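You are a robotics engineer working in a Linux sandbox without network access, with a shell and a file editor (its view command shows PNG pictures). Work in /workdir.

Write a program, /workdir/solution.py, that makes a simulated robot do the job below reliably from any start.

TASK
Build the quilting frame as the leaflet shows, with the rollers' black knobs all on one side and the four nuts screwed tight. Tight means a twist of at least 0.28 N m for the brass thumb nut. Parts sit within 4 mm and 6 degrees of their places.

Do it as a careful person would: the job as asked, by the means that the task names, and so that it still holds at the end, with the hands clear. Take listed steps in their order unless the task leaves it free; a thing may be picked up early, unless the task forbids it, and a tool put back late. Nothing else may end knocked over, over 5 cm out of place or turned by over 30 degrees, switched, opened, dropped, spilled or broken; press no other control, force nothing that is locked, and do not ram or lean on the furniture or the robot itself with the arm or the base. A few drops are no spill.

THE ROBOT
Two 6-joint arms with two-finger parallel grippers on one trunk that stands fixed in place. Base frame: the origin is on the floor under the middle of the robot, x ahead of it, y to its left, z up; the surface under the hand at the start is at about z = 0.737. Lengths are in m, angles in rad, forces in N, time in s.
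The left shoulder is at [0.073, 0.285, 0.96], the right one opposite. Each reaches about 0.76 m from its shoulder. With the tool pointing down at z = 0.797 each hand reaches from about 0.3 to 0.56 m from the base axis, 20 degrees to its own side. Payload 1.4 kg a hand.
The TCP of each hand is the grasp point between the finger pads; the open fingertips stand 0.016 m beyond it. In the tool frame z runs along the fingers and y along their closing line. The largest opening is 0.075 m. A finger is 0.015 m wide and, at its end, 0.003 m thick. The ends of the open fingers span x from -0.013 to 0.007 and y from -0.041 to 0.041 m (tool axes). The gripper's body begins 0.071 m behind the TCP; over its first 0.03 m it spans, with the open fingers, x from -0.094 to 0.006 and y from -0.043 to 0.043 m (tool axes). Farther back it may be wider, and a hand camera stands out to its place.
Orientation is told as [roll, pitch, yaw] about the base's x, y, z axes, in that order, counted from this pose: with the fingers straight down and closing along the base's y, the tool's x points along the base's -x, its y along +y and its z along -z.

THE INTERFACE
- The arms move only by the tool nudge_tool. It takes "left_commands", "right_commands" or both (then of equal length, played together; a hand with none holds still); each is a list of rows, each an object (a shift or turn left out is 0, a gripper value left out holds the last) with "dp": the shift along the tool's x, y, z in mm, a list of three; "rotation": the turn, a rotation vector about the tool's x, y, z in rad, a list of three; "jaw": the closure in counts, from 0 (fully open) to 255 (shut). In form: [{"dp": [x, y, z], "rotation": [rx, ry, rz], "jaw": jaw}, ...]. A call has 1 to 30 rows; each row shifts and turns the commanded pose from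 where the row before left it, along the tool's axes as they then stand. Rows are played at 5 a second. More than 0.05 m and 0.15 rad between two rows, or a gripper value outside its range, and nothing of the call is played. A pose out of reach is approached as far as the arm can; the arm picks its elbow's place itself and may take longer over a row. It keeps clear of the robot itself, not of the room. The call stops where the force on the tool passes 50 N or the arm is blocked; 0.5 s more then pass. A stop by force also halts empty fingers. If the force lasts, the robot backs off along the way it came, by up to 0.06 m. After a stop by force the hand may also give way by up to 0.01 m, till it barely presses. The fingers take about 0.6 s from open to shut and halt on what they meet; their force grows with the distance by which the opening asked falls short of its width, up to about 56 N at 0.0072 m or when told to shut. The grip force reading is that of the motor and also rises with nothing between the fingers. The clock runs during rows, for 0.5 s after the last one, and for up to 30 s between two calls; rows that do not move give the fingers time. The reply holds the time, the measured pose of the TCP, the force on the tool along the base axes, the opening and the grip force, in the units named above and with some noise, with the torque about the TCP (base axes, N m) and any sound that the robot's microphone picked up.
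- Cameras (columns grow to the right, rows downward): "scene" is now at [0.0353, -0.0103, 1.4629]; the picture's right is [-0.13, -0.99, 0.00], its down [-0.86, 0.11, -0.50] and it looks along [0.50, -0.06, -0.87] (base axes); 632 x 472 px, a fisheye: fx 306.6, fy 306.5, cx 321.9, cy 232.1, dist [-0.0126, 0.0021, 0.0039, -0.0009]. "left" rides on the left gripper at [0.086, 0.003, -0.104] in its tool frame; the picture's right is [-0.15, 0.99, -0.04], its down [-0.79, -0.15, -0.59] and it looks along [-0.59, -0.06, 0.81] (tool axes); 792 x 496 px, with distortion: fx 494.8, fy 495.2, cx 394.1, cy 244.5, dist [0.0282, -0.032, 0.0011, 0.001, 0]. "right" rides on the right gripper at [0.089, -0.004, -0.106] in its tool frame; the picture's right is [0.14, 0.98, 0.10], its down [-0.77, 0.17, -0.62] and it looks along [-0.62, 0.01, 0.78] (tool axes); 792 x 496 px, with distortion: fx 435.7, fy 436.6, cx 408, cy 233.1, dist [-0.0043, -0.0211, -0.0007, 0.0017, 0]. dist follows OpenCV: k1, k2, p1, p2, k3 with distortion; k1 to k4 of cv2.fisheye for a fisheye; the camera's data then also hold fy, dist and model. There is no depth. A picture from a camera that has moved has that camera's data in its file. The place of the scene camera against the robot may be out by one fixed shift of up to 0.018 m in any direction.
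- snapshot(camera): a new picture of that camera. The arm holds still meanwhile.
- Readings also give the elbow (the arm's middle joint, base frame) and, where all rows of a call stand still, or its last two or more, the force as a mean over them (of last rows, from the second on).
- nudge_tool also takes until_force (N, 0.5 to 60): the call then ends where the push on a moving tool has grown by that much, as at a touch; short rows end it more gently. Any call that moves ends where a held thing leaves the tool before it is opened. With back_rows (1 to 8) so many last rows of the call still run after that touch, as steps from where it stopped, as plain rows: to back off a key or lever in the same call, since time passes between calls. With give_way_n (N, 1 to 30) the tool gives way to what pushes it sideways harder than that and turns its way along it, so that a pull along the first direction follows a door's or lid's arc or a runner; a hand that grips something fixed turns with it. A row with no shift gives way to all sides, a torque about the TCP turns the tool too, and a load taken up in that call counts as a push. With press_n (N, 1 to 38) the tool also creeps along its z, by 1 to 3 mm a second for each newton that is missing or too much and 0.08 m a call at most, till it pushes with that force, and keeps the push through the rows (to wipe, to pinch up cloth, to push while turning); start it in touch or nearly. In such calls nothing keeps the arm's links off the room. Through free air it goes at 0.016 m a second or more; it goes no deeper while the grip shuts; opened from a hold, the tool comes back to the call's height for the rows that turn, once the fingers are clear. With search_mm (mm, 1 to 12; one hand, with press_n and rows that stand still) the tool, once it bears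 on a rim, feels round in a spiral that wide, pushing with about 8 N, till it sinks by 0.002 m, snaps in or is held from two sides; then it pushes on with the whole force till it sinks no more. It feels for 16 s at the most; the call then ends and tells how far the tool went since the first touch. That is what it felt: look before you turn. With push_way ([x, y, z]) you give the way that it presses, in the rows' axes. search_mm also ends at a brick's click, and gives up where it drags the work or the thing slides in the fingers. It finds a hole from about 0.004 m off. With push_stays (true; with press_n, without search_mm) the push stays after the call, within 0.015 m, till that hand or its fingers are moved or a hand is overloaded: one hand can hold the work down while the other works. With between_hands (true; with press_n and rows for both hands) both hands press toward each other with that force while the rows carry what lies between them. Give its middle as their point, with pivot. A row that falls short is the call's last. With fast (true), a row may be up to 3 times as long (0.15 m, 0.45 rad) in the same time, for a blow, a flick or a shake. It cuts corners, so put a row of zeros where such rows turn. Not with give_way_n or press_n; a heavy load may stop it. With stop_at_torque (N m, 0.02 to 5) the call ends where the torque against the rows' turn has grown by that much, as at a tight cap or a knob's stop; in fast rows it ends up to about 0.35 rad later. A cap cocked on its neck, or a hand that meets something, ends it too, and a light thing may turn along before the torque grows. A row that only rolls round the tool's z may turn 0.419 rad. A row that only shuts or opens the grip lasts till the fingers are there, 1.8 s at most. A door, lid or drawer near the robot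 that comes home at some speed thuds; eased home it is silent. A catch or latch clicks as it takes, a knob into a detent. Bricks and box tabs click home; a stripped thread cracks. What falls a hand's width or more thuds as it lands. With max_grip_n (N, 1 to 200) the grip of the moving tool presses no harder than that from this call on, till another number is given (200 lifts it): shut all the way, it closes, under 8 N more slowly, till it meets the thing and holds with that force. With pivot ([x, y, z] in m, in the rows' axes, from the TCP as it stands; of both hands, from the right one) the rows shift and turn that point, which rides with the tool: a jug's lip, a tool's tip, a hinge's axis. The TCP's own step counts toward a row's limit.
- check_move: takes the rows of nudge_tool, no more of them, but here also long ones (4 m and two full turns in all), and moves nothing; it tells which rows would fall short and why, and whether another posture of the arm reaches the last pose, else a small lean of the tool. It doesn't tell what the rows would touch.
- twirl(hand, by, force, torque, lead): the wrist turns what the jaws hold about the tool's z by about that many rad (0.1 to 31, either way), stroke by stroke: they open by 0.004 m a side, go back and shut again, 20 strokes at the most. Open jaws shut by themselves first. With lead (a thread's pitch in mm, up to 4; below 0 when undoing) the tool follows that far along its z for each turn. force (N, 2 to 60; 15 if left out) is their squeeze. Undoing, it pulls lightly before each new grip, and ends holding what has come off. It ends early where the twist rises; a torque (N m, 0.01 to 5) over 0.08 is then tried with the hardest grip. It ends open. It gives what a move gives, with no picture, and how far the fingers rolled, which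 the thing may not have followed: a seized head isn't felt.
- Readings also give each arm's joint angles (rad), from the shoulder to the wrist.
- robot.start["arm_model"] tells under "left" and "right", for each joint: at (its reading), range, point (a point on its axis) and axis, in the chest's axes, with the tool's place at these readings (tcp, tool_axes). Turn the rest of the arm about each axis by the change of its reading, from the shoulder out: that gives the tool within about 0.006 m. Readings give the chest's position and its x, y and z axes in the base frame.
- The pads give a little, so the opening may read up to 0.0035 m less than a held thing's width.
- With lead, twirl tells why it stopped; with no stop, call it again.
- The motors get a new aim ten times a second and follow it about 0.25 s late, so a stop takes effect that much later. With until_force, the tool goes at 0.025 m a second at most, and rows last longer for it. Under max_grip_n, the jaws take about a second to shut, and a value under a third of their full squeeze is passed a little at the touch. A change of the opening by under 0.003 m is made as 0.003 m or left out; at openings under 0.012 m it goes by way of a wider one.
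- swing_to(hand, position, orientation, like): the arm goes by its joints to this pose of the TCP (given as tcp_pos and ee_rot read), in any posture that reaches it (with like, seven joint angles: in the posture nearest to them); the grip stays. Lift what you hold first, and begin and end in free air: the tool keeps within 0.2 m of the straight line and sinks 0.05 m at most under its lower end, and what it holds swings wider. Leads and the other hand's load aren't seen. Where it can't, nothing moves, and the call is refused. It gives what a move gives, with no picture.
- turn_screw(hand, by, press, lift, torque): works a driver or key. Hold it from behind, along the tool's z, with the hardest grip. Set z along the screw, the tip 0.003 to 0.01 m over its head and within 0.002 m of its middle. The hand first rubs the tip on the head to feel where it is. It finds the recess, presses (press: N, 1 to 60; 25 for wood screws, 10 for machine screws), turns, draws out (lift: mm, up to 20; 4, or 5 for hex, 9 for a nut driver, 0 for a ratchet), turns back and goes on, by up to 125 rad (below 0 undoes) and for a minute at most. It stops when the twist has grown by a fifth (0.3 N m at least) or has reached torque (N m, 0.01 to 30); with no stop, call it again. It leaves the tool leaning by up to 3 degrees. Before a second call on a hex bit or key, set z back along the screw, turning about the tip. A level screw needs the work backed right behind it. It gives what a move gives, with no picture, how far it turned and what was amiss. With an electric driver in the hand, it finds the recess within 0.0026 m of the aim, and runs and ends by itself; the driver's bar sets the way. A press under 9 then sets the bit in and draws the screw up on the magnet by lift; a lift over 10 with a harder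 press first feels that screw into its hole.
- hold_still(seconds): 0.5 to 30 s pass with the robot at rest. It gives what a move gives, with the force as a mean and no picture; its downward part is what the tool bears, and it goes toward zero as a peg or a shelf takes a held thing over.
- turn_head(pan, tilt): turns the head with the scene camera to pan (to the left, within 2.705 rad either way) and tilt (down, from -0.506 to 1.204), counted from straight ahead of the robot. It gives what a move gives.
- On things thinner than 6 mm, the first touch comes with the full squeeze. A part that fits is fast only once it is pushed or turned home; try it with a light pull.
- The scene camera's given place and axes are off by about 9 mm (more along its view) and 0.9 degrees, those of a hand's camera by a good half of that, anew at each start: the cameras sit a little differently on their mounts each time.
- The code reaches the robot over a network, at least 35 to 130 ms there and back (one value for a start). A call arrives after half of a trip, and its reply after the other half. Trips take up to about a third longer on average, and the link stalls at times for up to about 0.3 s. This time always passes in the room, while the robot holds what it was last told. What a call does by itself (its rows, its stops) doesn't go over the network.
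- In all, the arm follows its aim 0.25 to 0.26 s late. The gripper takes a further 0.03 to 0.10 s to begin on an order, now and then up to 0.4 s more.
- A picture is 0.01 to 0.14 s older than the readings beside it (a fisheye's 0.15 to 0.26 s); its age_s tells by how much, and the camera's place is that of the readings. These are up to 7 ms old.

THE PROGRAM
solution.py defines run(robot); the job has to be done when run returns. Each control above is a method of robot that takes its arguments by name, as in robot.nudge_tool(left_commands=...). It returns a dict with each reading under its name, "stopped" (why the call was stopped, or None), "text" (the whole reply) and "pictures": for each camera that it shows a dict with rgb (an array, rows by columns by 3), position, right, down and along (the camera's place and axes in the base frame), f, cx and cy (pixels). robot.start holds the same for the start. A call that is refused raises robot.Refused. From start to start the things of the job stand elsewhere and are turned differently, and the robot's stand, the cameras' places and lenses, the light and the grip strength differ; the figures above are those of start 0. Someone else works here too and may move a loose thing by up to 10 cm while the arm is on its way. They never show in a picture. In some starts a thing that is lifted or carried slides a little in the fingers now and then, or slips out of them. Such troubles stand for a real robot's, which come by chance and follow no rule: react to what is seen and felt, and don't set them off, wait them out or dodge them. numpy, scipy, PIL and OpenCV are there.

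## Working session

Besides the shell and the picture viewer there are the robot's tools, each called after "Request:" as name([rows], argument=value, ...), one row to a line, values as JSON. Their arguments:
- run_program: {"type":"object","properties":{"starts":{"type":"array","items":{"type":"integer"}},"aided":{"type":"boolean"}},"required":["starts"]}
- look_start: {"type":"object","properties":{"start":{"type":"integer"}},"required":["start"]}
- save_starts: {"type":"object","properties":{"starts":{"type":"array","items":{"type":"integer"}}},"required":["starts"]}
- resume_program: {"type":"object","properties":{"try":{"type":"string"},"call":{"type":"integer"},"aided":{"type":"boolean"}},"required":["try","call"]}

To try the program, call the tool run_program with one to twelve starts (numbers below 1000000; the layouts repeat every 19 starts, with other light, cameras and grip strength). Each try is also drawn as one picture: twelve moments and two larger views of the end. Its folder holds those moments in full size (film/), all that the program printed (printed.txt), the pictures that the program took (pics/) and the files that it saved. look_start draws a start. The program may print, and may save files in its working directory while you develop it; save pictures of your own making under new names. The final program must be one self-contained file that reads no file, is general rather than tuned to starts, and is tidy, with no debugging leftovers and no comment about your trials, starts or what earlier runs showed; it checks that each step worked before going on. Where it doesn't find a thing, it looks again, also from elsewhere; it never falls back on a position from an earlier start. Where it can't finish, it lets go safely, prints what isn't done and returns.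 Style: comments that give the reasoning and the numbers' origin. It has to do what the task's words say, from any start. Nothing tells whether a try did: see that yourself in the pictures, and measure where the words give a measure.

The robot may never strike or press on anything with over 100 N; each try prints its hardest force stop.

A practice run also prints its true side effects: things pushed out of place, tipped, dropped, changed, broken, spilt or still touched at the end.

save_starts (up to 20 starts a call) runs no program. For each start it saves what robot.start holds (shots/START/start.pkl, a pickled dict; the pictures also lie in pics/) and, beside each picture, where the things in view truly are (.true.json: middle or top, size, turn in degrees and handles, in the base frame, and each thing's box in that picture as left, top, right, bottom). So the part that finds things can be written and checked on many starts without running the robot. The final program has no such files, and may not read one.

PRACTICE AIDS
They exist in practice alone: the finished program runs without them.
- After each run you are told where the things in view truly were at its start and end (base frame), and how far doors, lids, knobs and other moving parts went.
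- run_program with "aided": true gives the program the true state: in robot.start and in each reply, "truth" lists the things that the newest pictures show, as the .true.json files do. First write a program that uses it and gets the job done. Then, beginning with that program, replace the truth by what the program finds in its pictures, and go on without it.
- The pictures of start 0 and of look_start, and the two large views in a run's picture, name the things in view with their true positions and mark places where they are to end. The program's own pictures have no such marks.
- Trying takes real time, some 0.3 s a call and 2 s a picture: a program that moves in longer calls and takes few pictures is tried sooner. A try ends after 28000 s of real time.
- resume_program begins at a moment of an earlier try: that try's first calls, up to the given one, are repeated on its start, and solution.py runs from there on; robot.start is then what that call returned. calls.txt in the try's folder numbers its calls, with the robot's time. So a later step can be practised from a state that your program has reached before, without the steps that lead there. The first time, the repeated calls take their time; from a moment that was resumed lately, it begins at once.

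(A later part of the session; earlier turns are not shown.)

```bash
cd /workdir && cat src/a_geom.py src/b_pic.py
```

```text
"""Builds the table frame for mini quilts: legs, rails, rollers, keeper bars, thumb nuts.

The arms' readings are centimetres and degrees off, while the parts fit with about a millimetre
of play.  So every picture is matched against a model of the kit, and one Kalman filter keeps
the parts' poses together with the errors of the arms and cameras.  The last millimetre of each
fit is found by touch, and each step is checked in a picture before the next begins.
"""
import contextlib
import functools
import itertools
import operator

import cv2
import numpy as np
from scipy.ndimage import gaussian_filter1d
from scipy.spatial import ConvexHull
from scipy.spatial.transform import Rotation

# ------------------------------------------------------------------------------------------
# Poses
# ------------------------------------------------------------------------------------------
MM = 0.001
DEG = np.pi / 180
EX, EY, EZ = np.eye(3)
DOWN = np.diag([-1.0, 1.0, -1.0])  # the tool's axes at roll = pitch = yaw = 0
norm = np.linalg.norm
by_cost = operator.itemgetter(0)   # options are tuples that begin with their cost


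def unit(v):
    return np.asarray(v, float) / (norm(v) + 1e-12)


def turn(vector):
    """Rotation matrix of a rotation vector."""
    return cv2.Rodrigues(np.array(vector, float))[0]


def turn_of(R):
    """Rotation vector of a rotation matrix."""
    return Rotation.from_matrix(R[:3, :3]).as_rotvec()


def pose(R=None, p=None):
    M = np.eye(4)
    if R is not None:
        M[:3, :3] = R
    if p is not None:
        M[:3, 3] = p
    return M


def inverse(M):
    return pose(M[:3, :3].T, -M[:3, :3].T @ M[:3, 3])


def apply(M, points):
    return np.asarray(points) @ M[:3, :3].T + M[:3, 3]


def shifted(M, d):
    return pose(M[:3, :3], M[:3, 3] + d)


def turned(M, vector, about):
    """M turned about a point, both given in M's parent frame."""
    R = turn(vector)
    return pose(R, about - R @ about) @ M


def nudged(M, twist):
    """M shifted by twist[:3] and turned by twist[3:] about its own origin."""
    return pose(turn(twist[3:]) @ M[:3, :3], M[:3, 3] + twist[:3])


def difference(A, B):
    """The twist that nudges B into A."""
    return np.r_[A[:3, 3] - B[:3, 3], turn_of(A[:3, :3] @ B[:3, :3].T)]


def flat(p, yaw=0.0):
    return pose(turn(EZ * yaw), p)


def yaw_of(M):
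    return np.arctan2(M[1, 0], M[0, 0])


def tool_pose(p, yaw=0.0, tilt=0.0, lean=0.0):
    """Tool pose: tilt swings the fingers away from the camera's side, lean along the jaws."""
    return pose(turn(EZ * yaw) @ turn(-EY * tilt) @ turn(EX * lean) @ DOWN, p)


def lever(r, R=np.eye(3)):
    """6 x 6 map from a twist in the axes R to the twist of a point r away, in base axes."""
    M = np.zeros((6, 6))
    M[:3, :3] = M[3:, 3:] = R
    M[:3, 3:] = np.array([[0, r[2], -r[1]], [-r[2], 0, r[0]], [r[1], -r[0], 0]]) @ R
    return M


# ------------------------------------------------------------------------------------------
# Shapes
# ------------------------------------------------------------------------------------------
MAT, TABLE, DARK, LIGHT, BRASS, STEEL, CLOTH, BLACK, HOLE, FINGER, UNKNOWN = range(11)
# Warmth log(R/B) and lightness log(G) of each material's upper face, counted from the blue
# mat.  Only their steps across an edge are used, which colour cast and exposure don't change.
TONES = np.array([[0, 0], [.55, .8], [.6, .1], [.67, .65], [1.15, .55], [.22, .8], [.34, .65],
                  [.27, -.35], [.72, -1.0], [.28, -.45], [0, 0]])
SIDE_SHADE = 0.6  # how much lower the lightness of an upright face is
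# log(R/G), log(G/B) and log(G), again counted from the mat: medians over many pictures.
COLOURS = {MAT: (0, 0, 0), DARK: (.38, .35, 0), LIGHT: (.31, .47, .5), BRASS: (.33, .8, .2),
           CLOTH: (.14, .23, .75), FINGER: (.15, .2, -.5)}

# The kit in mm, measured from pictures, at its largest size; the filter finds each kit's scale.
BASE_SIZE, BASE_X = (200, 316, 20), 35
SOCKET_X, SOCKET_Y, SOCKET = 75, 132, 16.8
LEG_SIDE, LEG_BODY, TENON, STUD = 24, 70, 16, 47.7
BAR_LENGTH, BAR_WIDTH, RAIL_HEIGHT, KEEPER_HEIGHT = 184, 20, 24, 12
NOTCH_PITCH, NOTCH_WIDTH, NOTCH_DEPTH = 42, 13.3, 12.4
ROLLER_BODY, ROLLER_DIAMETER, AXLE, KNOB = 242, 24.1, 11.8, 28
NUT_DIAMETER, NUT_HEIGHT, NUT_HEAD = 27, 14, 9.5
NUT_ENTRY, PITCH = 4, 1.25  # how far a nut slips over its stud before the M8 thread takes
THREAD = STUD - NUT_ENTRY - RAIL_HEIGHT - KEEPER_HEIGHT  # how far it then has to be turned down
ROUNDING = .8  # the radius of the wooden parts' edges
BOARD_SIZE = 320, 860, 10
RACK_Y, RACK_PITCH, RACK_HEIGHT = -395.5, 70, 20
CRADLE_X, CRADLE_Y, CRADLE_PITCH, CRADLE_AXIS = -4.7, 335.5, 60, 18


class Solid:
    """A convex piece of a body, with sample points along its edges."""

    def __init__(self, corners, material, points, tangents, axis=None):
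        planes = ConvexHull(corners).equations
        self.planes = planes[np.unique(planes.round(6), axis=0, return_index=True)[1]]
        self.corners, self.material = corners, material
        self.points, self.tangents = points, tangents
        self.axis = axis  # of a cylinder
        self.middle = (corners.max(0) + corners.min(0)) / 2
        self.half = (corners.max(0) - corners.min(0)) / 2

    def insets(self, eye):
        """How far from the samples the edges show, as those of wooden blocks are rounded off."""
        if self.axis is not None or self.material not in (DARK, LIGHT):
            return 0 * self.points
        outward = np.sign(self.points - self.middle) * (abs(self.tangents) < .5)
        grazing = np.cross(self.tangents, self.points - eye) * outward
        grazing /= norm(grazing, axis=1, keepdims=True) + 1e-12
        outline = abs(grazing.sum(1, keepdims=True)) > 1
        return ROUNDING * MM * outward * (np.where(outline, abs(grazing), np.sqrt(.5)) - 1)


def fractions(length):
    """Where to sample an edge; short edges get denser samples, as they fix a part lengthwise."""
    n = int(np.clip(1.6 * np.sqrt(length / MM), 2, 40))
    return np.arange(1, n + 1)[:, None] / (n + 1)


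def block(corners, material):
    """A solid with a box's eight corners (mm), listed like binary numbers."""
    corners = np.array(corners, float) * MM
    points, tangents = [], []
    for i, bit in itertools.product(range(8), (1, 2, 4)):
        if not i & bit:
            along = corners[i + bit] - corners[i]
            points.append(corners[i] + fractions(norm(along)) * along)
            tangents.append(np.tile(unit(along), (len(points[-1]), 1)))
    return Solid(corners, material, np.vstack(points), np.vstack(tangents))


def box(middle, size, material):
    signs = np.array(list(itertools.product((-.5, .5), repeat=3)))
    return block(np.add(middle, signs * size), material)


def rod(middle, axis, length, diameter, material):
    E, angles = np.eye(3), np.arange(20) * np.pi / 10
    radial = np.outer(np.cos(angles), E[axis - 2]) + np.outer(np.sin(angles), E[axis - 1])
    rims = np.vstack([middle + radial * diameter / 2 + E[axis] * length * k for k in (-.5, .5)])
    tangents = np.tile(np.cross(E[axis], radial), (2, 1))
    return Solid(rims * MM, material, rims * MM, tangents, axis)


def teeth(length, pitch, gap):
    """Middle and length of the four teeth that three notches leave of a bar."""
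    ends = [-length / 2, *(k * pitch + s * gap for k in (-1, 0, 1) for s in (-.5, .5)), length / 2]
    return [((a + b) / 2, b - a) for a, b in zip(ends[::2], ends[1::2])]


def bores(height):
    """Holes are drawn as dark plugs that stand a hair proud."""
    return [rod([x, 0, 0], 2, height + .02, 9.6, HOLE) for x in (-SOCKET_X, SOCKET_X)]


def kit_shapes():
    """Origins: board and base on their top, a leg at its shoulder, the others in the middle."""
    length, width, thick = BOARD_SIZE
    board = [box([0, 0, -thick / 2 - .1], [length, width, thick - .2], UNKNOWN),
             box([0, 0, -.5], [length - 6, width - 6, 1], MAT),
             box([0, 0, -.6], [length, width, 1], TABLE),
             box([0, RACK_Y, RACK_HEIGHT / 2], [260, 36, RACK_HEIGHT], LIGHT)]
    for x in (CRADLE_X - SOCKET_Y, CRADLE_X + SOCKET_Y):
        board.append(box([x, CRADLE_Y, 6], [12, 164, 12], LIGHT))
        board += [box([x, CRADLE_Y + y, 18], [12, size, 12], LIGHT)
                  for y, size in teeth(164, CRADLE_PITCH, 13)]
    base = [box([0, 0, -BASE_SIZE[2] / 2], BASE_SIZE, DARK)]
    base += [box([i * SOCKET_X, j * SOCKET_Y, -1], [SOCKET, SOCKET, 2.02], HOLE)
             for i in (-1, 1) for j in (-1, 1)]
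    leg = [box([0, 0, LEG_BODY / 2], [LEG_SIDE, LEG_SIDE, LEG_BODY], LIGHT),
           box([0, 0, -TENON / 2], [TENON] * 3, LIGHT),
           rod([0, 0, LEG_BODY + STUD / 2], 2, STUD, 7.2, STEEL)]
    rail = [box([0, 0, -NOTCH_DEPTH / 2], [BAR_LENGTH, BAR_WIDTH, RAIL_HEIGHT - NOTCH_DEPTH], LIGHT)]
    rail += [box([x, 0, (RAIL_HEIGHT - NOTCH_DEPTH) / 2], [size, BAR_WIDTH, NOTCH_DEPTH], LIGHT)
             for x, size in teeth(BAR_LENGTH, NOTCH_PITCH, NOTCH_WIDTH)]
    keeper = [box([0, 0, 0], [BAR_LENGTH, BAR_WIDTH, KEEPER_HEIGHT], DARK)]
    roller = [rod([0, 0, 0], 0, 220, ROLLER_DIAMETER, CLOTH), rod([0, 0, 0], 0, ROLLER_BODY, 22.5, LIGHT),
              rod([-1, 0, 0], 0, 290, AXLE, LIGHT), rod([149.5, 0, 0], 0, 12, KNOB, BLACK)]
    nut = [rod([0, 0, (NUT_HEIGHT - NUT_HEAD) / 2], 2, NUT_HEAD, NUT_DIAMETER, BRASS),
           rod([0, 0, -NUT_HEAD / 2], 2, NUT_HEIGHT - NUT_HEAD, 16, BRASS),
           rod([0, 0, 0], 2, NUT_HEIGHT + .02, 8.4, HOLE)]
    return dict(board=board, base=base, leg=leg, rail=rail + bores(RAIL_HEIGHT),
                keeper=keeper + bores(KEEPER_HEIGHT), roller=roller, nut=nut)


SHAPES = kit_shapes()
LONG_AXIS = dict(leg=2, rail=0, roller=0, keeper=0, nut=0)

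# A finger's sections in the tool frame (mm), measured from its outline in the hand pictures:
# z, the heel's x, how far the heel lies behind the pad's plane, and the thickness.  The edge
# toward the camera is straight, at FINGER_FRONT.
FINGER_SECTIONS = [(16, -3, 0, 2.6), (-10.6, -28.8, .7, 7.4), (-45, -61, 3, 22.5), (-54, -94, 3, 24.5)]
FINGER_FRONT, FINGER_TIP = 7, 16
PADS = np.array([2.5, 0, 12]) * MM  # the middle of the pads' ends


def finger_shapes(opening):
    solids, half = [], opening / MM / 2
    for side in (-1, 1):
        for i, pair in enumerate(zip(FINGER_SECTIONS, FINGER_SECTIONS[1:])):
            corners = [[x, side * (half + y), z] for z, heel, recess, thick in pair
                       for x, inner in ((heel, recess), (FINGER_FRONT, 0)) for y in (inner, thick)]
            solids.append(block(corners, FINGER if i < 2 else UNKNOWN))
    return solids + [box([-43, 0, -88], [102, 2 * half + 56, 50], UNKNOWN)]


class Body:
    """A rigid thing.  Its pose is kept relative to what carries it: board, base or hand."""

    def __init__(self, kind, slot=None, solids=None):
        self.kind, self.slot = kind, slot
        self.solids = SHAPES[kind] if solids is None else solids
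        corners = np.vstack([s.corners for s in self.solids])
        self.bounds = (corners.max(0) + corners.min(0)) / 2, np.ptp(corners, axis=0) / 2
        self.parent, self.relative = None, None  # None while its place is unknown
        self.pose, self.scale = np.eye(4), 1.0   # in the base frame; kept by World.refresh
        self.marks = 0.0, 0.0, 0.0

    # From the last picture: the share of its edges that were found, how many clear edge points
    # should have shown, and how many more were found than a wrong shape would find.
    match = property(lambda self: self.marks[0])
    seen = property(lambda self: self.marks[1])
    evidence = property(lambda self: self.marks[2])

    def samples(self, eye, finest):
        """Edge points, with cylinders' outlines, their tangents, insets and solids' numbers.
        Holes that span less than the angle finest are left out."""
        eye, pieces = apply(inverse(self.pose), eye) / self.scale, []
        for i, solid in enumerate(self.solids):
            if solid.material == HOLE and 2 * solid.half[0] < finest * norm(eye - solid.middle):
                continue
            pieces.append((solid.points, solid.tangents, solid.insets(eye), [i] * len(solid.points)))
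            if solid.axis is not None:
                axis, radius = np.eye(3)[solid.axis], solid.half[solid.axis - 1]
                length = 2 * solid.half[solid.axis]
                toward = (eye - solid.middle) * (1 - axis)
                sine = min(radius / (norm(toward) + 1e-9), .99)
                across = np.cross(axis, unit(toward)) * np.sqrt(1 - sine ** 2)
                line = solid.middle + (fractions(length) - .5) * length * axis
                pieces += [(line + radius * (unit(toward) * sine + side * across), 0 * line + axis,
                            0 * line, [i] * len(line)) for side in (-1, 1)]
        points, tangents, insets, owner = (np.concatenate(column) for column in zip(*pieces))
        R = self.pose[:3, :3]
        return apply(self.pose, points * self.scale), tangents @ R.T, insets @ R.T, owner


# The plate under the arms; and with 15 mm added all round, as what it may hide from a camera.
DECK = box([0, 0, 822], [330, 880, 56], UNKNOWN)
DECK_SCREEN = Body('robot', solids=[box(DECK.middle / MM, 2 * (DECK.half / MM + 15), UNKNOWN)])


def cast(bodies, eye, rays):
    """First hit of each ray: depth, owner (100 * body + solid), material and normal."""
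    n, rays = len(rays), np.asarray(rays)
    depth, owner = np.full(n, 9.0), np.full(n, -1)
    material, normal = np.full(n, TABLE), np.tile(EZ, (n, 1))
    for b, body in enumerate(bodies):
        start = apply(inverse(body.pose), eye) / body.scale
        ways = rays @ body.pose[:3, :3] / body.scale + 1e-12
        corners = np.vstack([s.corners for s in body.solids])
        t0, t1 = (corners.min(0) - start) / ways, (corners.max(0) - start) / ways
        near = np.flatnonzero(np.minimum(t0, t1).max(1) <= np.maximum(t0, t1).min(1))
        for i, solid in enumerate(body.solids if len(near) else ()):
            slope = ways[near] @ solid.planes[:, :3].T + 1e-15
            t = -(solid.planes[:, :3] @ start + solid.planes[:, 3]) / slope
            entries = np.where(slope < 0, t, -9)
            entry = entries.max(1)
            hit = (entry <= np.where(slope > 0, t, 9).min(1)) & (entry > 0) & (entry < depth[near])
            k = near[hit]
            depth[k], owner[k], material[k] = entry[hit], 100 * b + i, solid.material
            normal[k] = solid.planes[entries[hit].argmax(1), :3] @ body.pose[:3, :3].T
    return depth, owner, material, normal


# ------------------------------------------------------------------------------------------
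# Pictures
# ------------------------------------------------------------------------------------------
NEAR = .25  # m; the depth up to which a hand camera tells edges a millimetre apart
TONE_WEIGHT = np.array([1.0, 0.3])  # lightness counts less than warmth, as shadows change it


def tones_of(rgb):
    logs = np.log(rgb + 8)
    return np.stack([logs[..., 0] - logs[..., 2], logs[..., 1]], -1)


def lookup(image, pixels):
    return cv2.remap(image, pixels.astype(np.float32), None, cv2.INTER_LINEAR,
                     borderMode=cv2.BORDER_REPLICATE)


class Picture:
    def __init__(self, data, arm=None):
        axes = np.array([data['right'], data['down'], data['along']]).T
        self.read = pose(Rotation.from_matrix(axes).as_matrix(), data['position'])
        self.pose, self.arm = self.read, arm
        self.focal = np.array([data['f'], data.get('fy', data['f'])])
        self.centre = np.array([data['cx'], data['cy']])
        self.fisheye = data.get('model') == 'fisheye'
        self.dist = np.array(data.get('dist', np.zeros(5)), float)
        self.rgb = np.asarray(data['rgb'], np.float32)
        self.tones = tones_of(self.rgb)
        self.size = np.array(self.rgb.shape[1::-1])
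        self.blurs = {}

    def blurred(self, sigma):
        if sigma not in self.blurs:
            self.blurs[sigma] = cv2.GaussianBlur(self.tones, (0, 0), sigma)
        return self.blurs[sigma]

    def project(self, points):
        P = (np.asarray(points) - self.pose[:3, 3]) @ self.pose[:3, :3]
        z, k = np.maximum(P[..., 2], 1e-3), self.dist
        x, y = P[..., 0] / z, P[..., 1] / z
        if self.fisheye:
            r = np.hypot(x, y) + 1e-9
            t = np.arctan(r) ** 2
            gain = np.sqrt(t) * (1 + t * (k[0] + t * (k[1] + t * (k[2] + t * k[3])))) / r
            u, v = x * gain, y * gain
        else:
            t = np.minimum(x * x + y * y, 1.6)  # the polynomial folds back outside the picture
            gain = 1 + t * (k[0] + t * (k[1] + t * k[4]))
            u = x * gain + 2 * k[2] * x * y + k[3] * (t + 2 * x * x)
            v = y * gain + 2 * k[3] * x * y + k[2] * (t + 2 * y * y)
        return np.stack([u, v], -1) * self.focal + self.centre

    def rays(self, pixels):
        """Directions through pixels, scaled to a depth of 1."""
        K = np.array([[self.focal[0], 0, self.centre[0]], [0, self.focal[1], self.centre[1]], EZ])
        undistort = cv2.fisheye.undistortPoints if self.fisheye else cv2.undistortPoints
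        xy = undistort(np.array(pixels, float).reshape(-1, 1, 2), K, self.dist).reshape(-1, 2)
        return np.c_[xy, np.ones(len(xy))] @ self.pose[:3, :3].T

    def colours(self, pixels):
        """In the terms of COLOURS."""
        r, g, b = np.moveaxis(np.log(lookup(cv2.blur(self.rgb, (1, 1) if self.fisheye else (3, 3)), pixels) + 4), -1, 0)
        return np.stack([r - g, g - b, g], -1)

    def inside(self, pixels, margin=5):
        return ((pixels > margin) & (pixels < self.size - 1 - margin)).all(-1)


class Edges:
    """The edge points of some bodies that a picture should show, and the tone step at each."""

    def __init__(self, picture, bodies, wanted):
        eye = picture.pose[:3, 3]
        samples = [b.samples(eye, 5 / picture.focal[0]) for b in wanted]
        points, tangents, insets, owner = (np.concatenate(column) for column in zip(*samples))
        owner += np.repeat([100 * bodies.index(b) for b in wanted], [len(s[0]) for s in samples])
        pixels = picture.project(points)
        along = picture.project(points + 1e-4 * tangents) - pixels
        depth = (points - eye) @ picture.pose[:3, 2]
        length = norm(along, axis=1) + 1e-12
        normals = np.c_[-along[:, 1], along[:, 0]] / length[:, None]
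        k = np.flatnonzero((depth > .03) & picture.inside(pixels)
                           & (length * depth / picture.focal[0] > .25e-4))
        self.step, self.unlike = np.zeros((0, 2)), np.zeros(0, bool)
        if len(k):
            # Two rays on each side tell what meets there, and that no second edge is so near
            # that the two would blur into one.
            near, far = (.6, 1.8) if picture.fisheye else (1, 3.2)
            probes = np.vstack([pixels[k] + d * normals[k] for d in (-far, -near, near, far)])
            hit, who, material, normal = (a.reshape(4, len(k), *a.shape[1:])
                                          for a in cast(bodies, eye, picture.rays(probes)))
            same = material[:3] == material[1:]
            alike = same & (((normal[:3] * normal[1:]).sum(2) > .6) | (material[:3] == FINGER))
            # Close by, a side that is seen nearly edge on does not spoil the outline beside it.
            alike |= same & ~same[1] & (depth[k] < NEAR)
            good = (((who[1:3] == owner[k]) & (abs(hit[1:3] - depth[k]) < .008)).any(0)
                    & (hit[1:3] > depth[k] - .008).all(0) & (material != UNKNOWN).all(0)
                    & alike[0] & ~alike[1] & alike[2])
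            # Light shines through the bore of a nut that stands on its rim.
            material[(material == HOLE) & (normal[..., 2] < .5) & (material == BRASS).any(0)] = BRASS
            tone = TONES[material]
            tone[..., 1] += SIDE_SHADE * (normal[..., 2].clip(0) - 1) * (material < HOLE)
            material[material == TABLE] = LIGHT  # the table may well be of the same pale wood
            self.step, self.unlike = (tone[3] - tone[0])[good], (material[0] != material[3])[good]
            k = k[good]
        self.points, self.normals = (points + insets)[k], normals[k]
        self.pixels = picture.project(self.points)
        self.body = owner[k] // 100
        # How surely each should show; a crease within one material is often lit alike on both sides.
        self.strength = np.clip((self.step ** 2) @ TONE_WEIGHT / .15, .15, np.where(self.unlike, 1, .3))
        self.slope = np.stack([(picture.project(self.points + 1e-5 * e) - self.pixels) / 1e-5
                               for e in np.eye(3)], -1)  # pixels per metre

    def candidates(self, picture, reach):
        """The four likeliest picture edges along each normal: offsets (px) and weights."""
        s = np.arange(-reach - 3, reach + 3.01, .5)
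        along = np.c_[self.normals[:, 1], -self.normals[:, 0]][:, None]
        line = self.pixels[:, None] + s[:, None] * self.normals[:, None]
        profile = sum(lookup(picture.rgb, line + d * along) for d in (-1.5, -.5, .5, 1.5)) / 4
        slope = 2 * norm(gaussian_filter1d(profile, 1.8, axis=1, order=1), axis=2)
        smooth = gaussian_filter1d(profile, 1.5, axis=1)
        before, here, after = slope[:, 4:-6], slope[:, 5:-5], slope[:, 6:-4]
        peak = (here > before) & (here >= after)
        offset = s[5:-5] + peak * .25 * (before - after) / np.minimum(before - 2 * here + after, -1e-6)
        contrast = np.clip((here / (smooth[:, 5:-5].mean(2) + 30) - .025) / .1, 0, 1)
        # Where two clearly different materials meet, the step must also go the right way,
        # unless glare has bleached one of them.
        tones = tones_of(smooth)
        size = (self.step ** 2) @ TONE_WEIGHT
        agree = ((tones[:, 10:] - tones[:, :-10]) * (self.step * TONE_WEIGHT)[:, None]).sum(2)
        agree = np.clip(1.8 * agree / np.maximum(size, 1e-3)[:, None], 0, 1)
        trust = (np.clip(size / .25, 0, 1) * self.unlike * (smooth.max((1, 2)) < 240))[:, None]
        weight = peak * contrast * (1 - trust + trust * agree)
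        best = np.argsort(-weight, axis=1)[:, :4]
        return np.take_along_axis(offset, best, 1), np.take_along_axis(weight, best, 1)

    def search(self, picture, motion, rng, signed, tries=500):
        """Cross-entropy search for the unit-normal state change that fits best, from coarse
        to fine; motion gives each point's pixel shift for each state.  Unless signed, any step
        counts, as the hand's shadow can turn the expected one round."""
        k = rng.permutation(len(motion))[:260]
        pixels, normals, step = self.pixels[k], self.normals[k], self.step[k]
        U, S, V = np.linalg.svd(motion[k].reshape(2 * len(k), -1), full_matrices=False)
        n = int(np.clip((S / np.sqrt(len(k)) > .5).sum(), 2, 8))
        shifts = (U[:, :n] * S[:n]).T
        want = step * TONE_WEIGHT / np.maximum((step ** 2) @ TONE_WEIGHT, .15)[:, None]
        mean, spread = np.zeros(n), 1.5 * np.eye(n)
        widest = min(S[0] / np.sqrt(len(k)), 4 if picture.fisheye else 10 if signed else 5)
        sizes = [s for s in (10, 7, 5, 3.5, 2.5, 1.8, 1.3) if s <= max(widest, 2.5)]
        for size in sizes[:1] + sizes:
            trial = rng.multivariate_normal(mean, spread, tries)
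            trial[0] = mean
            at = pixels + (trial @ shifts).reshape(tries, -1, 2)
            image = picture.blurred(.6 * size)
            found = lookup(image, at + size * normals) - lookup(image, at - size * normals)
            if signed:
                score = np.clip((found * want).sum(2), -.3, .8)
            else:
                score = np.minimum(abs(found) @ np.float32([3, 2]), .8)
            score = score.mean(1) - .002 * (trial ** 2).sum(1)
            best = trial[np.argsort(-score)[:24]]
            mean, spread = best.mean(0), .75 * np.cov(best.T) + .25 * spread
        return mean @ V[:n]


def nearest_edges(offsets, weights, expected, sigma):
    """Soft choice among candidates: the offset, and the belief that it is the edge at all."""
    p = weights * np.exp(-.5 * ((offsets - expected[:, None]) / np.reshape(sigma, (-1, 1))) ** 2)
    total = p.sum(1)
    return (p * offsets).sum(1) / (total + 1e-12), total / (total + .12)
```

```bash
cd /workdir && cat src/e_find.py
```

```text
# ------------------------------------------------------------------------------------------
# Finding things whose place is unknown
# ------------------------------------------------------------------------------------------
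TABLE_HEIGHT = .737  # as told, to within a centimetre or so; the filter refines it


class PlanView:
    """A picture redrawn as seen from above on a level plane; rows go along y, columns along x."""
    CELL = 2 * MM

    def __init__(self, picture, middle, half):
        x, y = np.meshgrid(*(np.arange(-h, h, self.CELL) for h in half))
        points = np.stack([x, y, 0 * x], -1) + middle
        pixels = picture.project(points)
        shown = picture.inside(pixels, 2) & ((points - picture.pose[:3, 3]) @ picture.pose[:3, 2] > .03)
        shown[:2, :2] |= not shown.any()
        window = np.ix_(shown.any(1), shown.any(0))
        self.points, self.shown = points[window], shown[window]
        self.colours = cv2.blur(picture.colours(pixels[window]), (3, 3))

    def sweep(self, image, yaws, rate):
        """Best rating and its yaw for each cell; rate sees the image with that yaw along its rows."""
        h, w = image.shape[:2]
        best, best_yaw = np.full((h, w), -np.inf, np.float32), np.zeros((h, w))
        for yaw in yaws:
            c, s = abs(np.cos(yaw)), abs(np.sin(yaw))
            size = int(w * c + h * s) + 2, int(w * s + h * c) + 2
            A = cv2.getRotationMatrix2D((w / 2, h / 2), yaw / DEG, 1)
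            A[:, 2] += (np.array(size) - (w, h)) / 2
            rating = rate(cv2.warpAffine(image, A, size, borderMode=cv2.BORDER_REPLICATE))
            rating = cv2.warpAffine(rating, A, (w, h), flags=cv2.INTER_LINEAR | cv2.WARP_INVERSE_MAP)
            best_yaw[rating > best] = yaw
            best = np.maximum(best, rating)
        return np.where(self.shown, best, -np.inf), best_yaw

    def peaks(self, rating, yaws, count):
        tops = np.argwhere((rating == cv2.dilate(rating, np.ones((13, 13)))) & (rating > 0))
        tops = sorted(map(tuple, tops), key=lambda cell: -rating[cell])[:count]
        return [(rating[cell], self.points[cell], yaws[cell]) for cell in tops]


def slid(image, dx, dy):
    """The image's values at an offset, in cells, from each cell."""
    return np.roll(image, (-round(dy), -round(dx)), (0, 1))


def strangeness(colours, ground):
    """From 0 to 1, how unlike the ground about it each cell of a ground is, by the measure of
    that ground's own grain."""
    residual = colours - np.median(colours[ground], 0)
    odd = ((residual / [.08, .08, .4]) ** 2).sum(2)
    for _ in range(3):
        weight = (ground / (1 + (odd / 8) ** 2))[..., None]
        residual = colours - cv2.blur(weight * colours, (45, 45)) / (cv2.blur(weight, (45, 45))[..., None] + 1e-9)
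        grain = np.cov(residual[ground].T, aweights=weight[ground][:, 0]) + np.diag([.006, .006, .03]) ** 2
        odd = (residual @ np.linalg.inv(grain) * residual).sum(2)
    return odd / (odd + 16)


def kin(colours, material, slack):
    """Whether colours, counted from the mat's, are about as near to a material's as to any other."""
    colours = np.minimum(colours, COLOURS[BRASS][1])
    misses = {m: norm((colours - c) * [1, 1, .2], axis=-1) for m, c in COLOURS.items()}
    return misses[material] < np.min(list(misses.values()), 0) + slack


def rate_oblong(image, length, width):
    """How much more an image holds in a rectangle of this size (cells) than beside it and than
    beyond its ends; the grain, a rim or a shadow's edge goes on there."""
    along, across = int(length * .48) * 2 + 1, int(width * .45) * 2 + 1
    strips, caps = cv2.blur(image, (along, 3)), cv2.blur(image, (7, across))
    sides = sum(slid(strips, 0, k * (width / 2 + 6)) for k in (-1, 1))
    ends = sum(slid(caps, k * (length / 2 + 7), 0) for k in (-1, 1))
    return cv2.blur(image, (along, across)) - .3 * np.maximum(sides, ends) - .1 * (sides + ends)


# Length and width (mm) of what stands out of each part as it lies.
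FOOTPRINTS = dict(rail=(BAR_LENGTH, RAIL_HEIGHT), keeper=(BAR_LENGTH, BAR_WIDTH - 2), leg=(LEG_BODY + TENON, LEG_SIDE),
                  roller=(ROLLER_BODY - 20, ROLLER_DIAMETER), nut=(NUT_DIAMETER, NUT_DIAMETER))
# The turns that bring it onto each face on which it can lie.
ATTITUDES = dict(rail=[k * np.pi / 2 * EX for k in (0, 1, -1, 2)], keeper=[0 * EX, np.pi / 2 * EX],
                 roller=[0 * EZ, np.pi * EZ], nut=[0 * EX, np.pi * EX])
BARS = 'keeper', 'rail'
PROOF = 8  # evidence of a find: wrong ones stay under 7, a part in full view has 15 to 80, a nut 10


def tumbles(kind):
    """Turns that a fallen part may have, each with its middle's rough height over the board.  A leg
    may lie, lean or stand anyhow; the others may lie on top of the frame or lean against it."""
    tilts = (np.arange(-104, 105, 13) if kind == 'leg' else np.arange(-36, 37, 12)) * DEG
    yaws = np.arange(0, np.pi, 13 / FOOTPRINTS[kind][0])
    for face, tilt, yaw in itertools.product(ATTITUDES.get(kind, [0 * EX]), tilts, yaws):
        height = 25 + 50 * max(0, np.cos(tilt)) if kind == 'leg' else 125 - 90 * abs(np.sin(tilt))
        yield turn(yaw * EZ) @ turn(tilt * EY) @ turn(face), height * MM


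class Finder:
    """Proposes poses from a plan view and lets the filter's edge fit judge them."""

    def __init__(self, world, seats):
        self.world, self.seats = world, seats  # seats: the holders' and the frame's places
        self.mat_colours, self.newest = {}, (None, None)

    def colour_at(self, picture, body, points, material=None):
        """The median colour that shows at some of a body's points; NaN if most are out of sight."""
        scenery, eye = self.world.scenery(picture), picture.pose[:3, 3]
        points = apply(body.pose, points * self.world.scale)
        depth, owner, materials, _ = cast(scenery, eye, points - eye)
        own = owner // 100 == scenery.index(body)
        pixels = picture.project(points[own | (depth > 1) if material is None else own & (materials == material)])
        pixels = pixels[picture.inside(pixels)]
        return np.median(picture.colours(pixels[None])[0], 0) if len(pixels) > len(points) / 4 else np.full(3, np.nan)

    def knob_shows(self, picture, roller):
        """A roller's edges are much alike either way round.  But its knob is darker than the other
        end, where that can be seen, and by 0.5 to 1.5 than the cloth."""
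        solid = roller.solids[-1]
        knob, cloth, plain = (self.colour_at(picture, roller, k * solid.middle + .7 * (solid.corners - solid.middle))[2]
                              for k in (1, 0, -1))
        return knob < cloth - .3 and not plain < knob

    def right_colour(self, picture, body):
        """Whether what shows in a body's place has its colour."""
        if body.kind == 'roller' and not self.knob_shows(picture, body):
            return False
        if picture.arm not in self.mat_colours:
            return True
        material = body.solids[0].material
        colour = self.colour_at(picture, body, .7 * SKINS[body.kind], material)
        return kin(colour - self.mat_colours[picture.arm], material, .02)

    def unexplained(self, picture):
        """A plan view at half a lying part's height, how strange each of its cells looks, and
        where a ground should show.  Also notes the mat's colour, which tells the camera's cast."""
        w, eye = self.world, picture.pose[:3, 3]
        view = PlanView(picture, w.board.pose[:3, 3] + .006 * EZ, (.33, .66))
        _, owner, _, normal = cast(w.scenery(picture), eye, view.points.reshape(-1, 3) - eye)
        owner = np.where(view.shown.ravel() & (normal[:, 2] > .9), owner, 0).reshape(view.shown.shape)
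        strange, bare = np.zeros(owner.shape), np.zeros(owner.shape, bool)
        for which in (-1, 1, 100):  # the table, the mat, the base
            ground = cv2.erode(np.uint8(owner == which), np.ones((3, 3))) > 0
            if ground.sum() > 500:
                strange, bare = strange + ground * strangeness(view.colours, ground), bare | ground
                if which == 1:
                    self.mat_colours[picture.arm] = np.median(view.colours[ground], 0)
        return view, strange, bare

    def board(self, picture):
        """The blue mat is colder than the table around it and than the base on it."""
        w, view = self.world, PlanView(picture, [.5, 0, TABLE_HEIGHT + BOARD_SIZE[2] * MM], (.4, .8))

        def rate(warmth):
            def total(length, width):
                size = tuple(int(v * w.mm / view.CELL / 2) * 2 + 1 for v in (length, width))
                return cv2.blur(warmth, size, borderType=cv2.BORDER_REPLICATE) * length * width, length * width
            (outer, n2), (mat, n1) = total(BOARD_SIZE[0] + 30, BOARD_SIZE[1] + 30), total(*BOARD_SIZE[:2])
            base, n0 = total(*BASE_SIZE[:2])
            base = slid(base, BASE_X * w.mm / view.CELL, 0)
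            return (outer - mat) / (n2 - n1) + base / n0 - 2 * (mat - base) / (n1 - n0)

        warmth = view.colours[..., :2].sum(2)
        warmth = np.clip(warmth - np.percentile(warmth[view.shown], 2), 0, .45)
        for _, point, yaw in view.peaks(*view.sweep(warmth, np.arange(-20, 21, 1.5) * DEG, rate), 3):
            before = w.save()
            w.put(w.board, None, flat(point, yaw), spread(10, 10, 0, 2))
            w.put(w.base, w.board, w.on(w.board, flat([BASE_X * MM, 0, BASE_SIZE[2] * MM])), spread(4, 0, 0, 1))
            if w.fit_best(picture, w.scenery(picture), [w.board, w.base], 9) > GOOD_MATCH:
                return True
            w.restore(before)
        return False

    def proposals(self, picture, kind):
        """Spots and yaws at which something like a part shows, the likeliest first."""
        w = self.world
        if self.newest[0] is not picture:
            self.newest = picture, self.unexplained(picture)
        view, strange, bare = self.newest[1]
        if picture.arm not in self.mat_colours:
            return []
        coloured = kin(view.colours - self.mat_colours[picture.arm], SHAPES[kind][0].material, .06)
        image = np.float32(np.where(bare, strange * (.5 + .5 * coloured), .25))
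        length, width = np.array(FOOTPRINTS[kind]) * w.mm / view.CELL
        rating, yaws = view.sweep(image, np.arange(0, np.pi, 4.5 / length), lambda i: rate_oblong(i, length, width))
        # Far from the board it is more likely the leaflet or the floor that looks strange.
        away = box_distance(apply(inverse(w.board.pose), view.points.reshape(-1, 3)), *w.board.bounds)
        rating = rating - np.clip(4 * (away - .05), 0, .3).reshape(rating.shape)
        return [(point, yaw) for value, point, yaw in view.peaks(rating, yaws, 30) if value > .2]

    def explained(self, point):
        """Whether a part is known to lie at a point."""
        return any(box_distance(apply(inverse(b.pose), [point]) / b.scale, *b.bounds)[0] < .006
                   for b in self.world.known()[2:])

    def share_in_view(self, picture, kind, M):
        return picture.inside(picture.project(apply(M, SKINS[kind] * self.world.scale)), 0).mean()

    def lying(self, picture, kind, point, yaw, attitude):
        """The pose of a part that lies on the ground, if its middle shows at a point."""
        eye, M = picture.pose[:3, 3], pose(turn(yaw * EZ) @ turn(attitude), point)
        for _ in range(2):  # slide along the ray to the height at which it rests
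            middle = eye + (point - eye) * (M[2, 3] - eye[2]) / (point[2] - eye[2])
            M = self.world.rest(kind, pose(M[:3, :3], middle))
        return M

    def guesses(self, picture, body, point, yaw):
        """For each way of lying: the body, its pose, and that pose's spread."""
        w, kind = self.world, body.kind
        for M in (self.lying(picture, kind, point, yaw, attitude) for attitude in ATTITUDES[kind]):
            leans = np.ptp(w.floors(apply(M, SKINS[kind] * w.scale))) > MM  # across the board's or the base's rim
            if self.share_in_view(picture, kind, M) > .9 or body.relative is not None:
                yield body, M, spread(5, .5 + 3 * leans, 6 * leans, 2.5 * (kind != 'nut'))

    def wild_guesses(self, picture, body, point, yaw):
        """The same for a part that has tumbled: a nut may stand on its rim, and a long part may
        lie on something that is known, or about a centimetre high on something that is not."""
        w, kind = self.world, body.kind
        if kind == 'nut':
            for yaw in np.arange(8) * np.pi / 4:
                yield body, self.lying(picture, kind, point, yaw, np.pi / 2 * EX), spread(5, .5, 3, 12)
            return
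        for M in (self.lying(picture, kind, point, yaw, attitude) for attitude in ATTITUDES[kind]):
            poses = [shifted(M, .01 * EZ)]
            for slide in (0, .015, -.015):
                N = w.propped(body, shifted(M, slide * turn(yaw * EZ)[:, 0]))
                if all(abs(difference(N, other) / TUMBLE)[2:].max() > 1.5 for other in [M, *poses]):
                    poses.append(N)
            yield from ((body, N, TUMBLE) for N in poses if self.share_in_view(picture, kind, N) > .9)

    def clues(self, picture, part):
        """What speaks for a part at each pixel: for each of eight directions, an edge nearby that
        nothing known explains; then a warm colour, as of wood, and a cold one."""
        smooth = cv2.GaussianBlur(picture.rgb, (0, 0), 1)
        down, right = np.gradient(smooth, axis=(0, 1))
        squared = ((right + 1j * down) ** 2).sum(2)  # its angle is twice the slope's
        slope, angle = np.float32(np.sqrt(abs(squared))), np.angle(squared) / 2
        pixels, across = np.mgrid[:picture.size[0], :picture.size[1]].T, np.stack([np.cos(angle), np.sin(angle)], -1)
        crest = slope >= np.maximum(lookup(slope, pixels + across), lookup(slope, pixels - across))
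        scenery = [body for body in self.world.scenery(picture) if body is not part]
        _, owner, material, normal = cast(scenery, picture.pose[:3, 3], picture.rays(pixels[::2, ::2]))
        faces, shown = (cv2.resize(np.float32(values).reshape(pixels[::2, ::2, 0].shape), picture.size)
                        for values in (owner + normal @ [.1, .2, .4], (material < FINGER) | (owner == 0)))
        known = cv2.morphologyEx(faces, cv2.MORPH_GRADIENT, np.ones((3, 3))) > .05
        clear = crest * np.clip((slope / (smooth.mean(2) + 30) - .025) / .06, 0, np.where(known, .4, 1))
        edges = [cv2.dilate(clear * np.clip(2.5 * np.cos(2 * angle - k * np.pi / 4) - 1.3, 0, 1), np.ones((5, 5))) - .3
                 for k in range(8)]
        warmth = (picture.colours(pixels) - self.mat_colours[picture.arm])[..., :2].sum(2)
        warm = np.clip((warmth - .35) / .2, 0, 1)
        return np.float32([*edges, warm - 1, -warm]) * shown

    def scan(self, picture, part):
        """Guesses for a part that the plan view misses, pale on pale or high up: slide its outline
        in every attitude over the picture, tile by tile, and keep the poses that fit best."""
        if picture.fisheye or picture.arm not in self.mat_colours:
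            return []
        w, eye, half, found = self.world, picture.pose[:3, 3], 66, []
        maps = np.pad(self.clues(picture, part), [(0, 0), (half, half), (half, half)], constant_values=-.3)
        windows = np.lib.stride_tricks.sliding_window_view(maps, (2 * half,) * 2, (1, 2))[..., ::3, ::3]
        model, (middle, ends) = Body(part.kind), np.array(part.bounds) * w.scale
        model.scale, axis = w.scale, np.eye(3)[LONG_AXIS[part.kind]]
        spine = middle + np.outer(np.arange(-ends @ axis, ends @ axis, 4 * MM), axis)
        cold = (spine[:, 2] > LEG_BODY * w.mm) | (part.kind == 'roller')  # a stud, or cloth
        ground, margin = (w.board, .15) if part.kind == 'leg' else (w.base, .08)
        tiles = np.mgrid[half:picture.size[0]:2 * half, half:picture.size[1]:2 * half].reshape(2, -1).T
        for (tile, ray), (R, height) in itertools.product(zip(tiles, picture.rays(tiles)), tumbles(part.kind)):
            point = eye + ray * (w.board.pose[2, 3] + height - eye[2]) / min(ray[2], -.1)
            beside = box_distance(apply(inverse(ground.pose), [point]) * [1, 1, 0], *ground.bounds)[0]
            if norm(point - eye) < .52 and beside < margin:
                model.pose = pose(R, point) @ pose(p=-middle)
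                edges = Edges(picture, [model], [model])
                layers = np.r_[np.round(np.arctan2(*edges.normals.T[::-1]) * 8 / np.pi) % 8, 8 + cold].astype(int)
                pixels = np.vstack([edges.pixels, picture.project(apply(model.pose, spine))])
                columns, rows = np.clip(pixels.round().astype(int), 0, picture.size).T
                score = windows[layers, rows, columns].sum(0) / np.sqrt(len(rows))
                shift = 3 * np.array(np.unravel_index(score.argmax(), score.shape)[::-1]) - half
                swing = np.cross(unit(ray), unit(picture.rays([tile + shift])[0]))
                found.append((-score.max(), turned(model.pose, swing, eye)))
        poses = []
        for _, M in sorted(found, key=by_cost):
            if len(poses) < 12 and all(norm(difference(M, N) * [1, 1, 1, .04, .04, .04]) > .018 for N in poses):
                poses.append(M)
        if part.kind == 'leg':
            return [(part, self.sunk(part, M, eye), 1.3 * TUMBLE) for M in poses]
        return [(part, M, spread(9, 15, 8, 5)) for M in poses]

    def sunk(self, leg, M, eye):
        """M moved down along the line of sight till the core of a leg there comes to rest."""
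        w = self.world
        ray, core = apply(M, leg.bounds[0] * w.scale) - eye, apply(M, SKINS['leg'] * [.3, .3, 1] * w.scale)
        for shift in np.outer(np.arange(.05, -.05, -.003), ray / ray[2]):
            if w.lifts(leg, core + shift).max() > -.009 * norm(M[:2, 2]):
                break
        return shifted(M, shift)

    def doubles(self, picture, body):
        """Whether most of a body's place in a picture is that of another part of its kind."""
        eye, others = picture.pose[:3, 3], [b for b in self.world.known(body.kind) if b is not body]
        core = .8 * SKINS[body.kind] + .2 * body.bounds[0]
        return (cast(others, eye, apply(body.pose, core * body.scale) - eye)[1] >= 0).mean() > .7

    def choose(self, picture, guesses, needed):
        """Adopt the guess with the most evidence, if that is more than needed; returns its body."""
        w, chosen = self.world, None
        before = best = w.save()
        for body, M, deviations in list(guesses):
            w.restore(before)
            w.put(body, w.carrier(M), M, deviations)
            w.fit_best(picture, w.scenery(picture), [body], 6 if deviations[3] else 3)
            print('         try', body.kind, M[:3, 3].round(3).tolist(), np.round(body.marks, 2).tolist(), self.right_colour(picture, body))
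            shows = body.match > GOOD_MATCH - .05 and body.evidence > needed
            if shows and self.right_colour(picture, body) and not self.doubles(picture, body):
                chosen, best, needed = body, w.save(), body.evidence + 2  # the likelier guesses come first
        w.restore(best)
        w.aim_camera(picture)
        return chosen

    def seated(self, picture, kind):
        """Seek missing parts at the free seats for their kind."""
        w = self.world
        # A roller can lie farther along its cradle, and a nut farther down its stud.
        deviations = 1e-3 * np.array([3 if kind == 'roller' else .5, .5, 4 if kind == 'nut' else .3, 0, 0, 20])
        for M in (w.where(seat) for seat in self.seats if seat.kind == kind):
            free = all(norm((b.pose - M)[:3, 3]) > .02 for b in w.known(kind))
            if free and w.missing(kind) and self.share_in_view(picture, kind, M) > .6:
                guesses = [(w.missing(kind)[0], M @ flat(0 * EZ, yaw), deviations) for yaw in (0, np.pi)]
                self.choose(picture, guesses, PROOF)

    def parts(self, picture, proof=PROOF, tumbled=()):
        """Seek all missing parts in a hand's picture; those of some kinds may have tumbled.  In some
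        light the two kinds of bar look much alike, so both are tried wherever one of them may lie."""
        w, tried = self.world, []
        for kind in tumbled:
            self.seated(picture, kind)
        for kind in (kind for kind in ATTITUDES if w.missing(kind)):
            alike, needed = BARS if kind in BARS else (kind,), proof / (2 if kind == 'nut' else 1)
            spots = (spot for spot in self.proposals(picture, kind) if not self.explained(spot[0])
                     and all(kinds != alike or norm(spot[0] - point) > .01 for kinds, point in tried))
            for point, yaw in itertools.islice(spots, len(w.missing(kind)) + 2):
                tried.append((alike, point))
                bodies = [w.missing(k)[0] for k in alike if w.missing(k) and w.missing(kind)]
                guesses = [guess for body in bodies for guess in self.guesses(picture, body, point, yaw)
                           if body.kind in tumbled or guess[1][2, 2] > -.5]  # a rail on its teeth looks like a keeper
                found = self.choose(picture, guesses, needed)
                for body in [found] if found else bodies:
                    if body.kind in tumbled and not (found and found.match > CLEAR_MATCH):
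                        self.choose(picture, self.wild_guesses(picture, body, point, yaw),
                                    self.surpassing(found) if found else 1.3 * needed)
        for kind in tumbled:
            if w.missing(kind) and (kind == 'leg' or any(seat.part for seat in self.seats)):
                self.unexplained(picture)
                self.choose(picture, self.scan(picture, w.missing(kind)[0]), proof * (.65 if kind == 'nut' else 1.3))

    @staticmethod
    def surpassing(part):
        """The evidence that it takes to overturn what is believed of a part."""
        return 1.3 * max(part.evidence, 0) + PROOF / 2

    def review(self, picture, part):
        """From close by, make sure on which face a bar or a nut lies, and how a fallen leg does."""
        if part.kind in (*BARS, 'nut'):
            guesses = self.guesses(picture, part, part.pose[:3, 3], yaw_of(part.pose))
            self.choose(picture, guesses, self.surpassing(part))
        elif part.kind == 'leg' and part.match < CLEAR_MATCH and part.pose[2, 2] < np.cos(3 * DEG):
            self.choose(picture, self.scan(picture, part), max(self.surpassing(part), 1.3 * PROOF))
```

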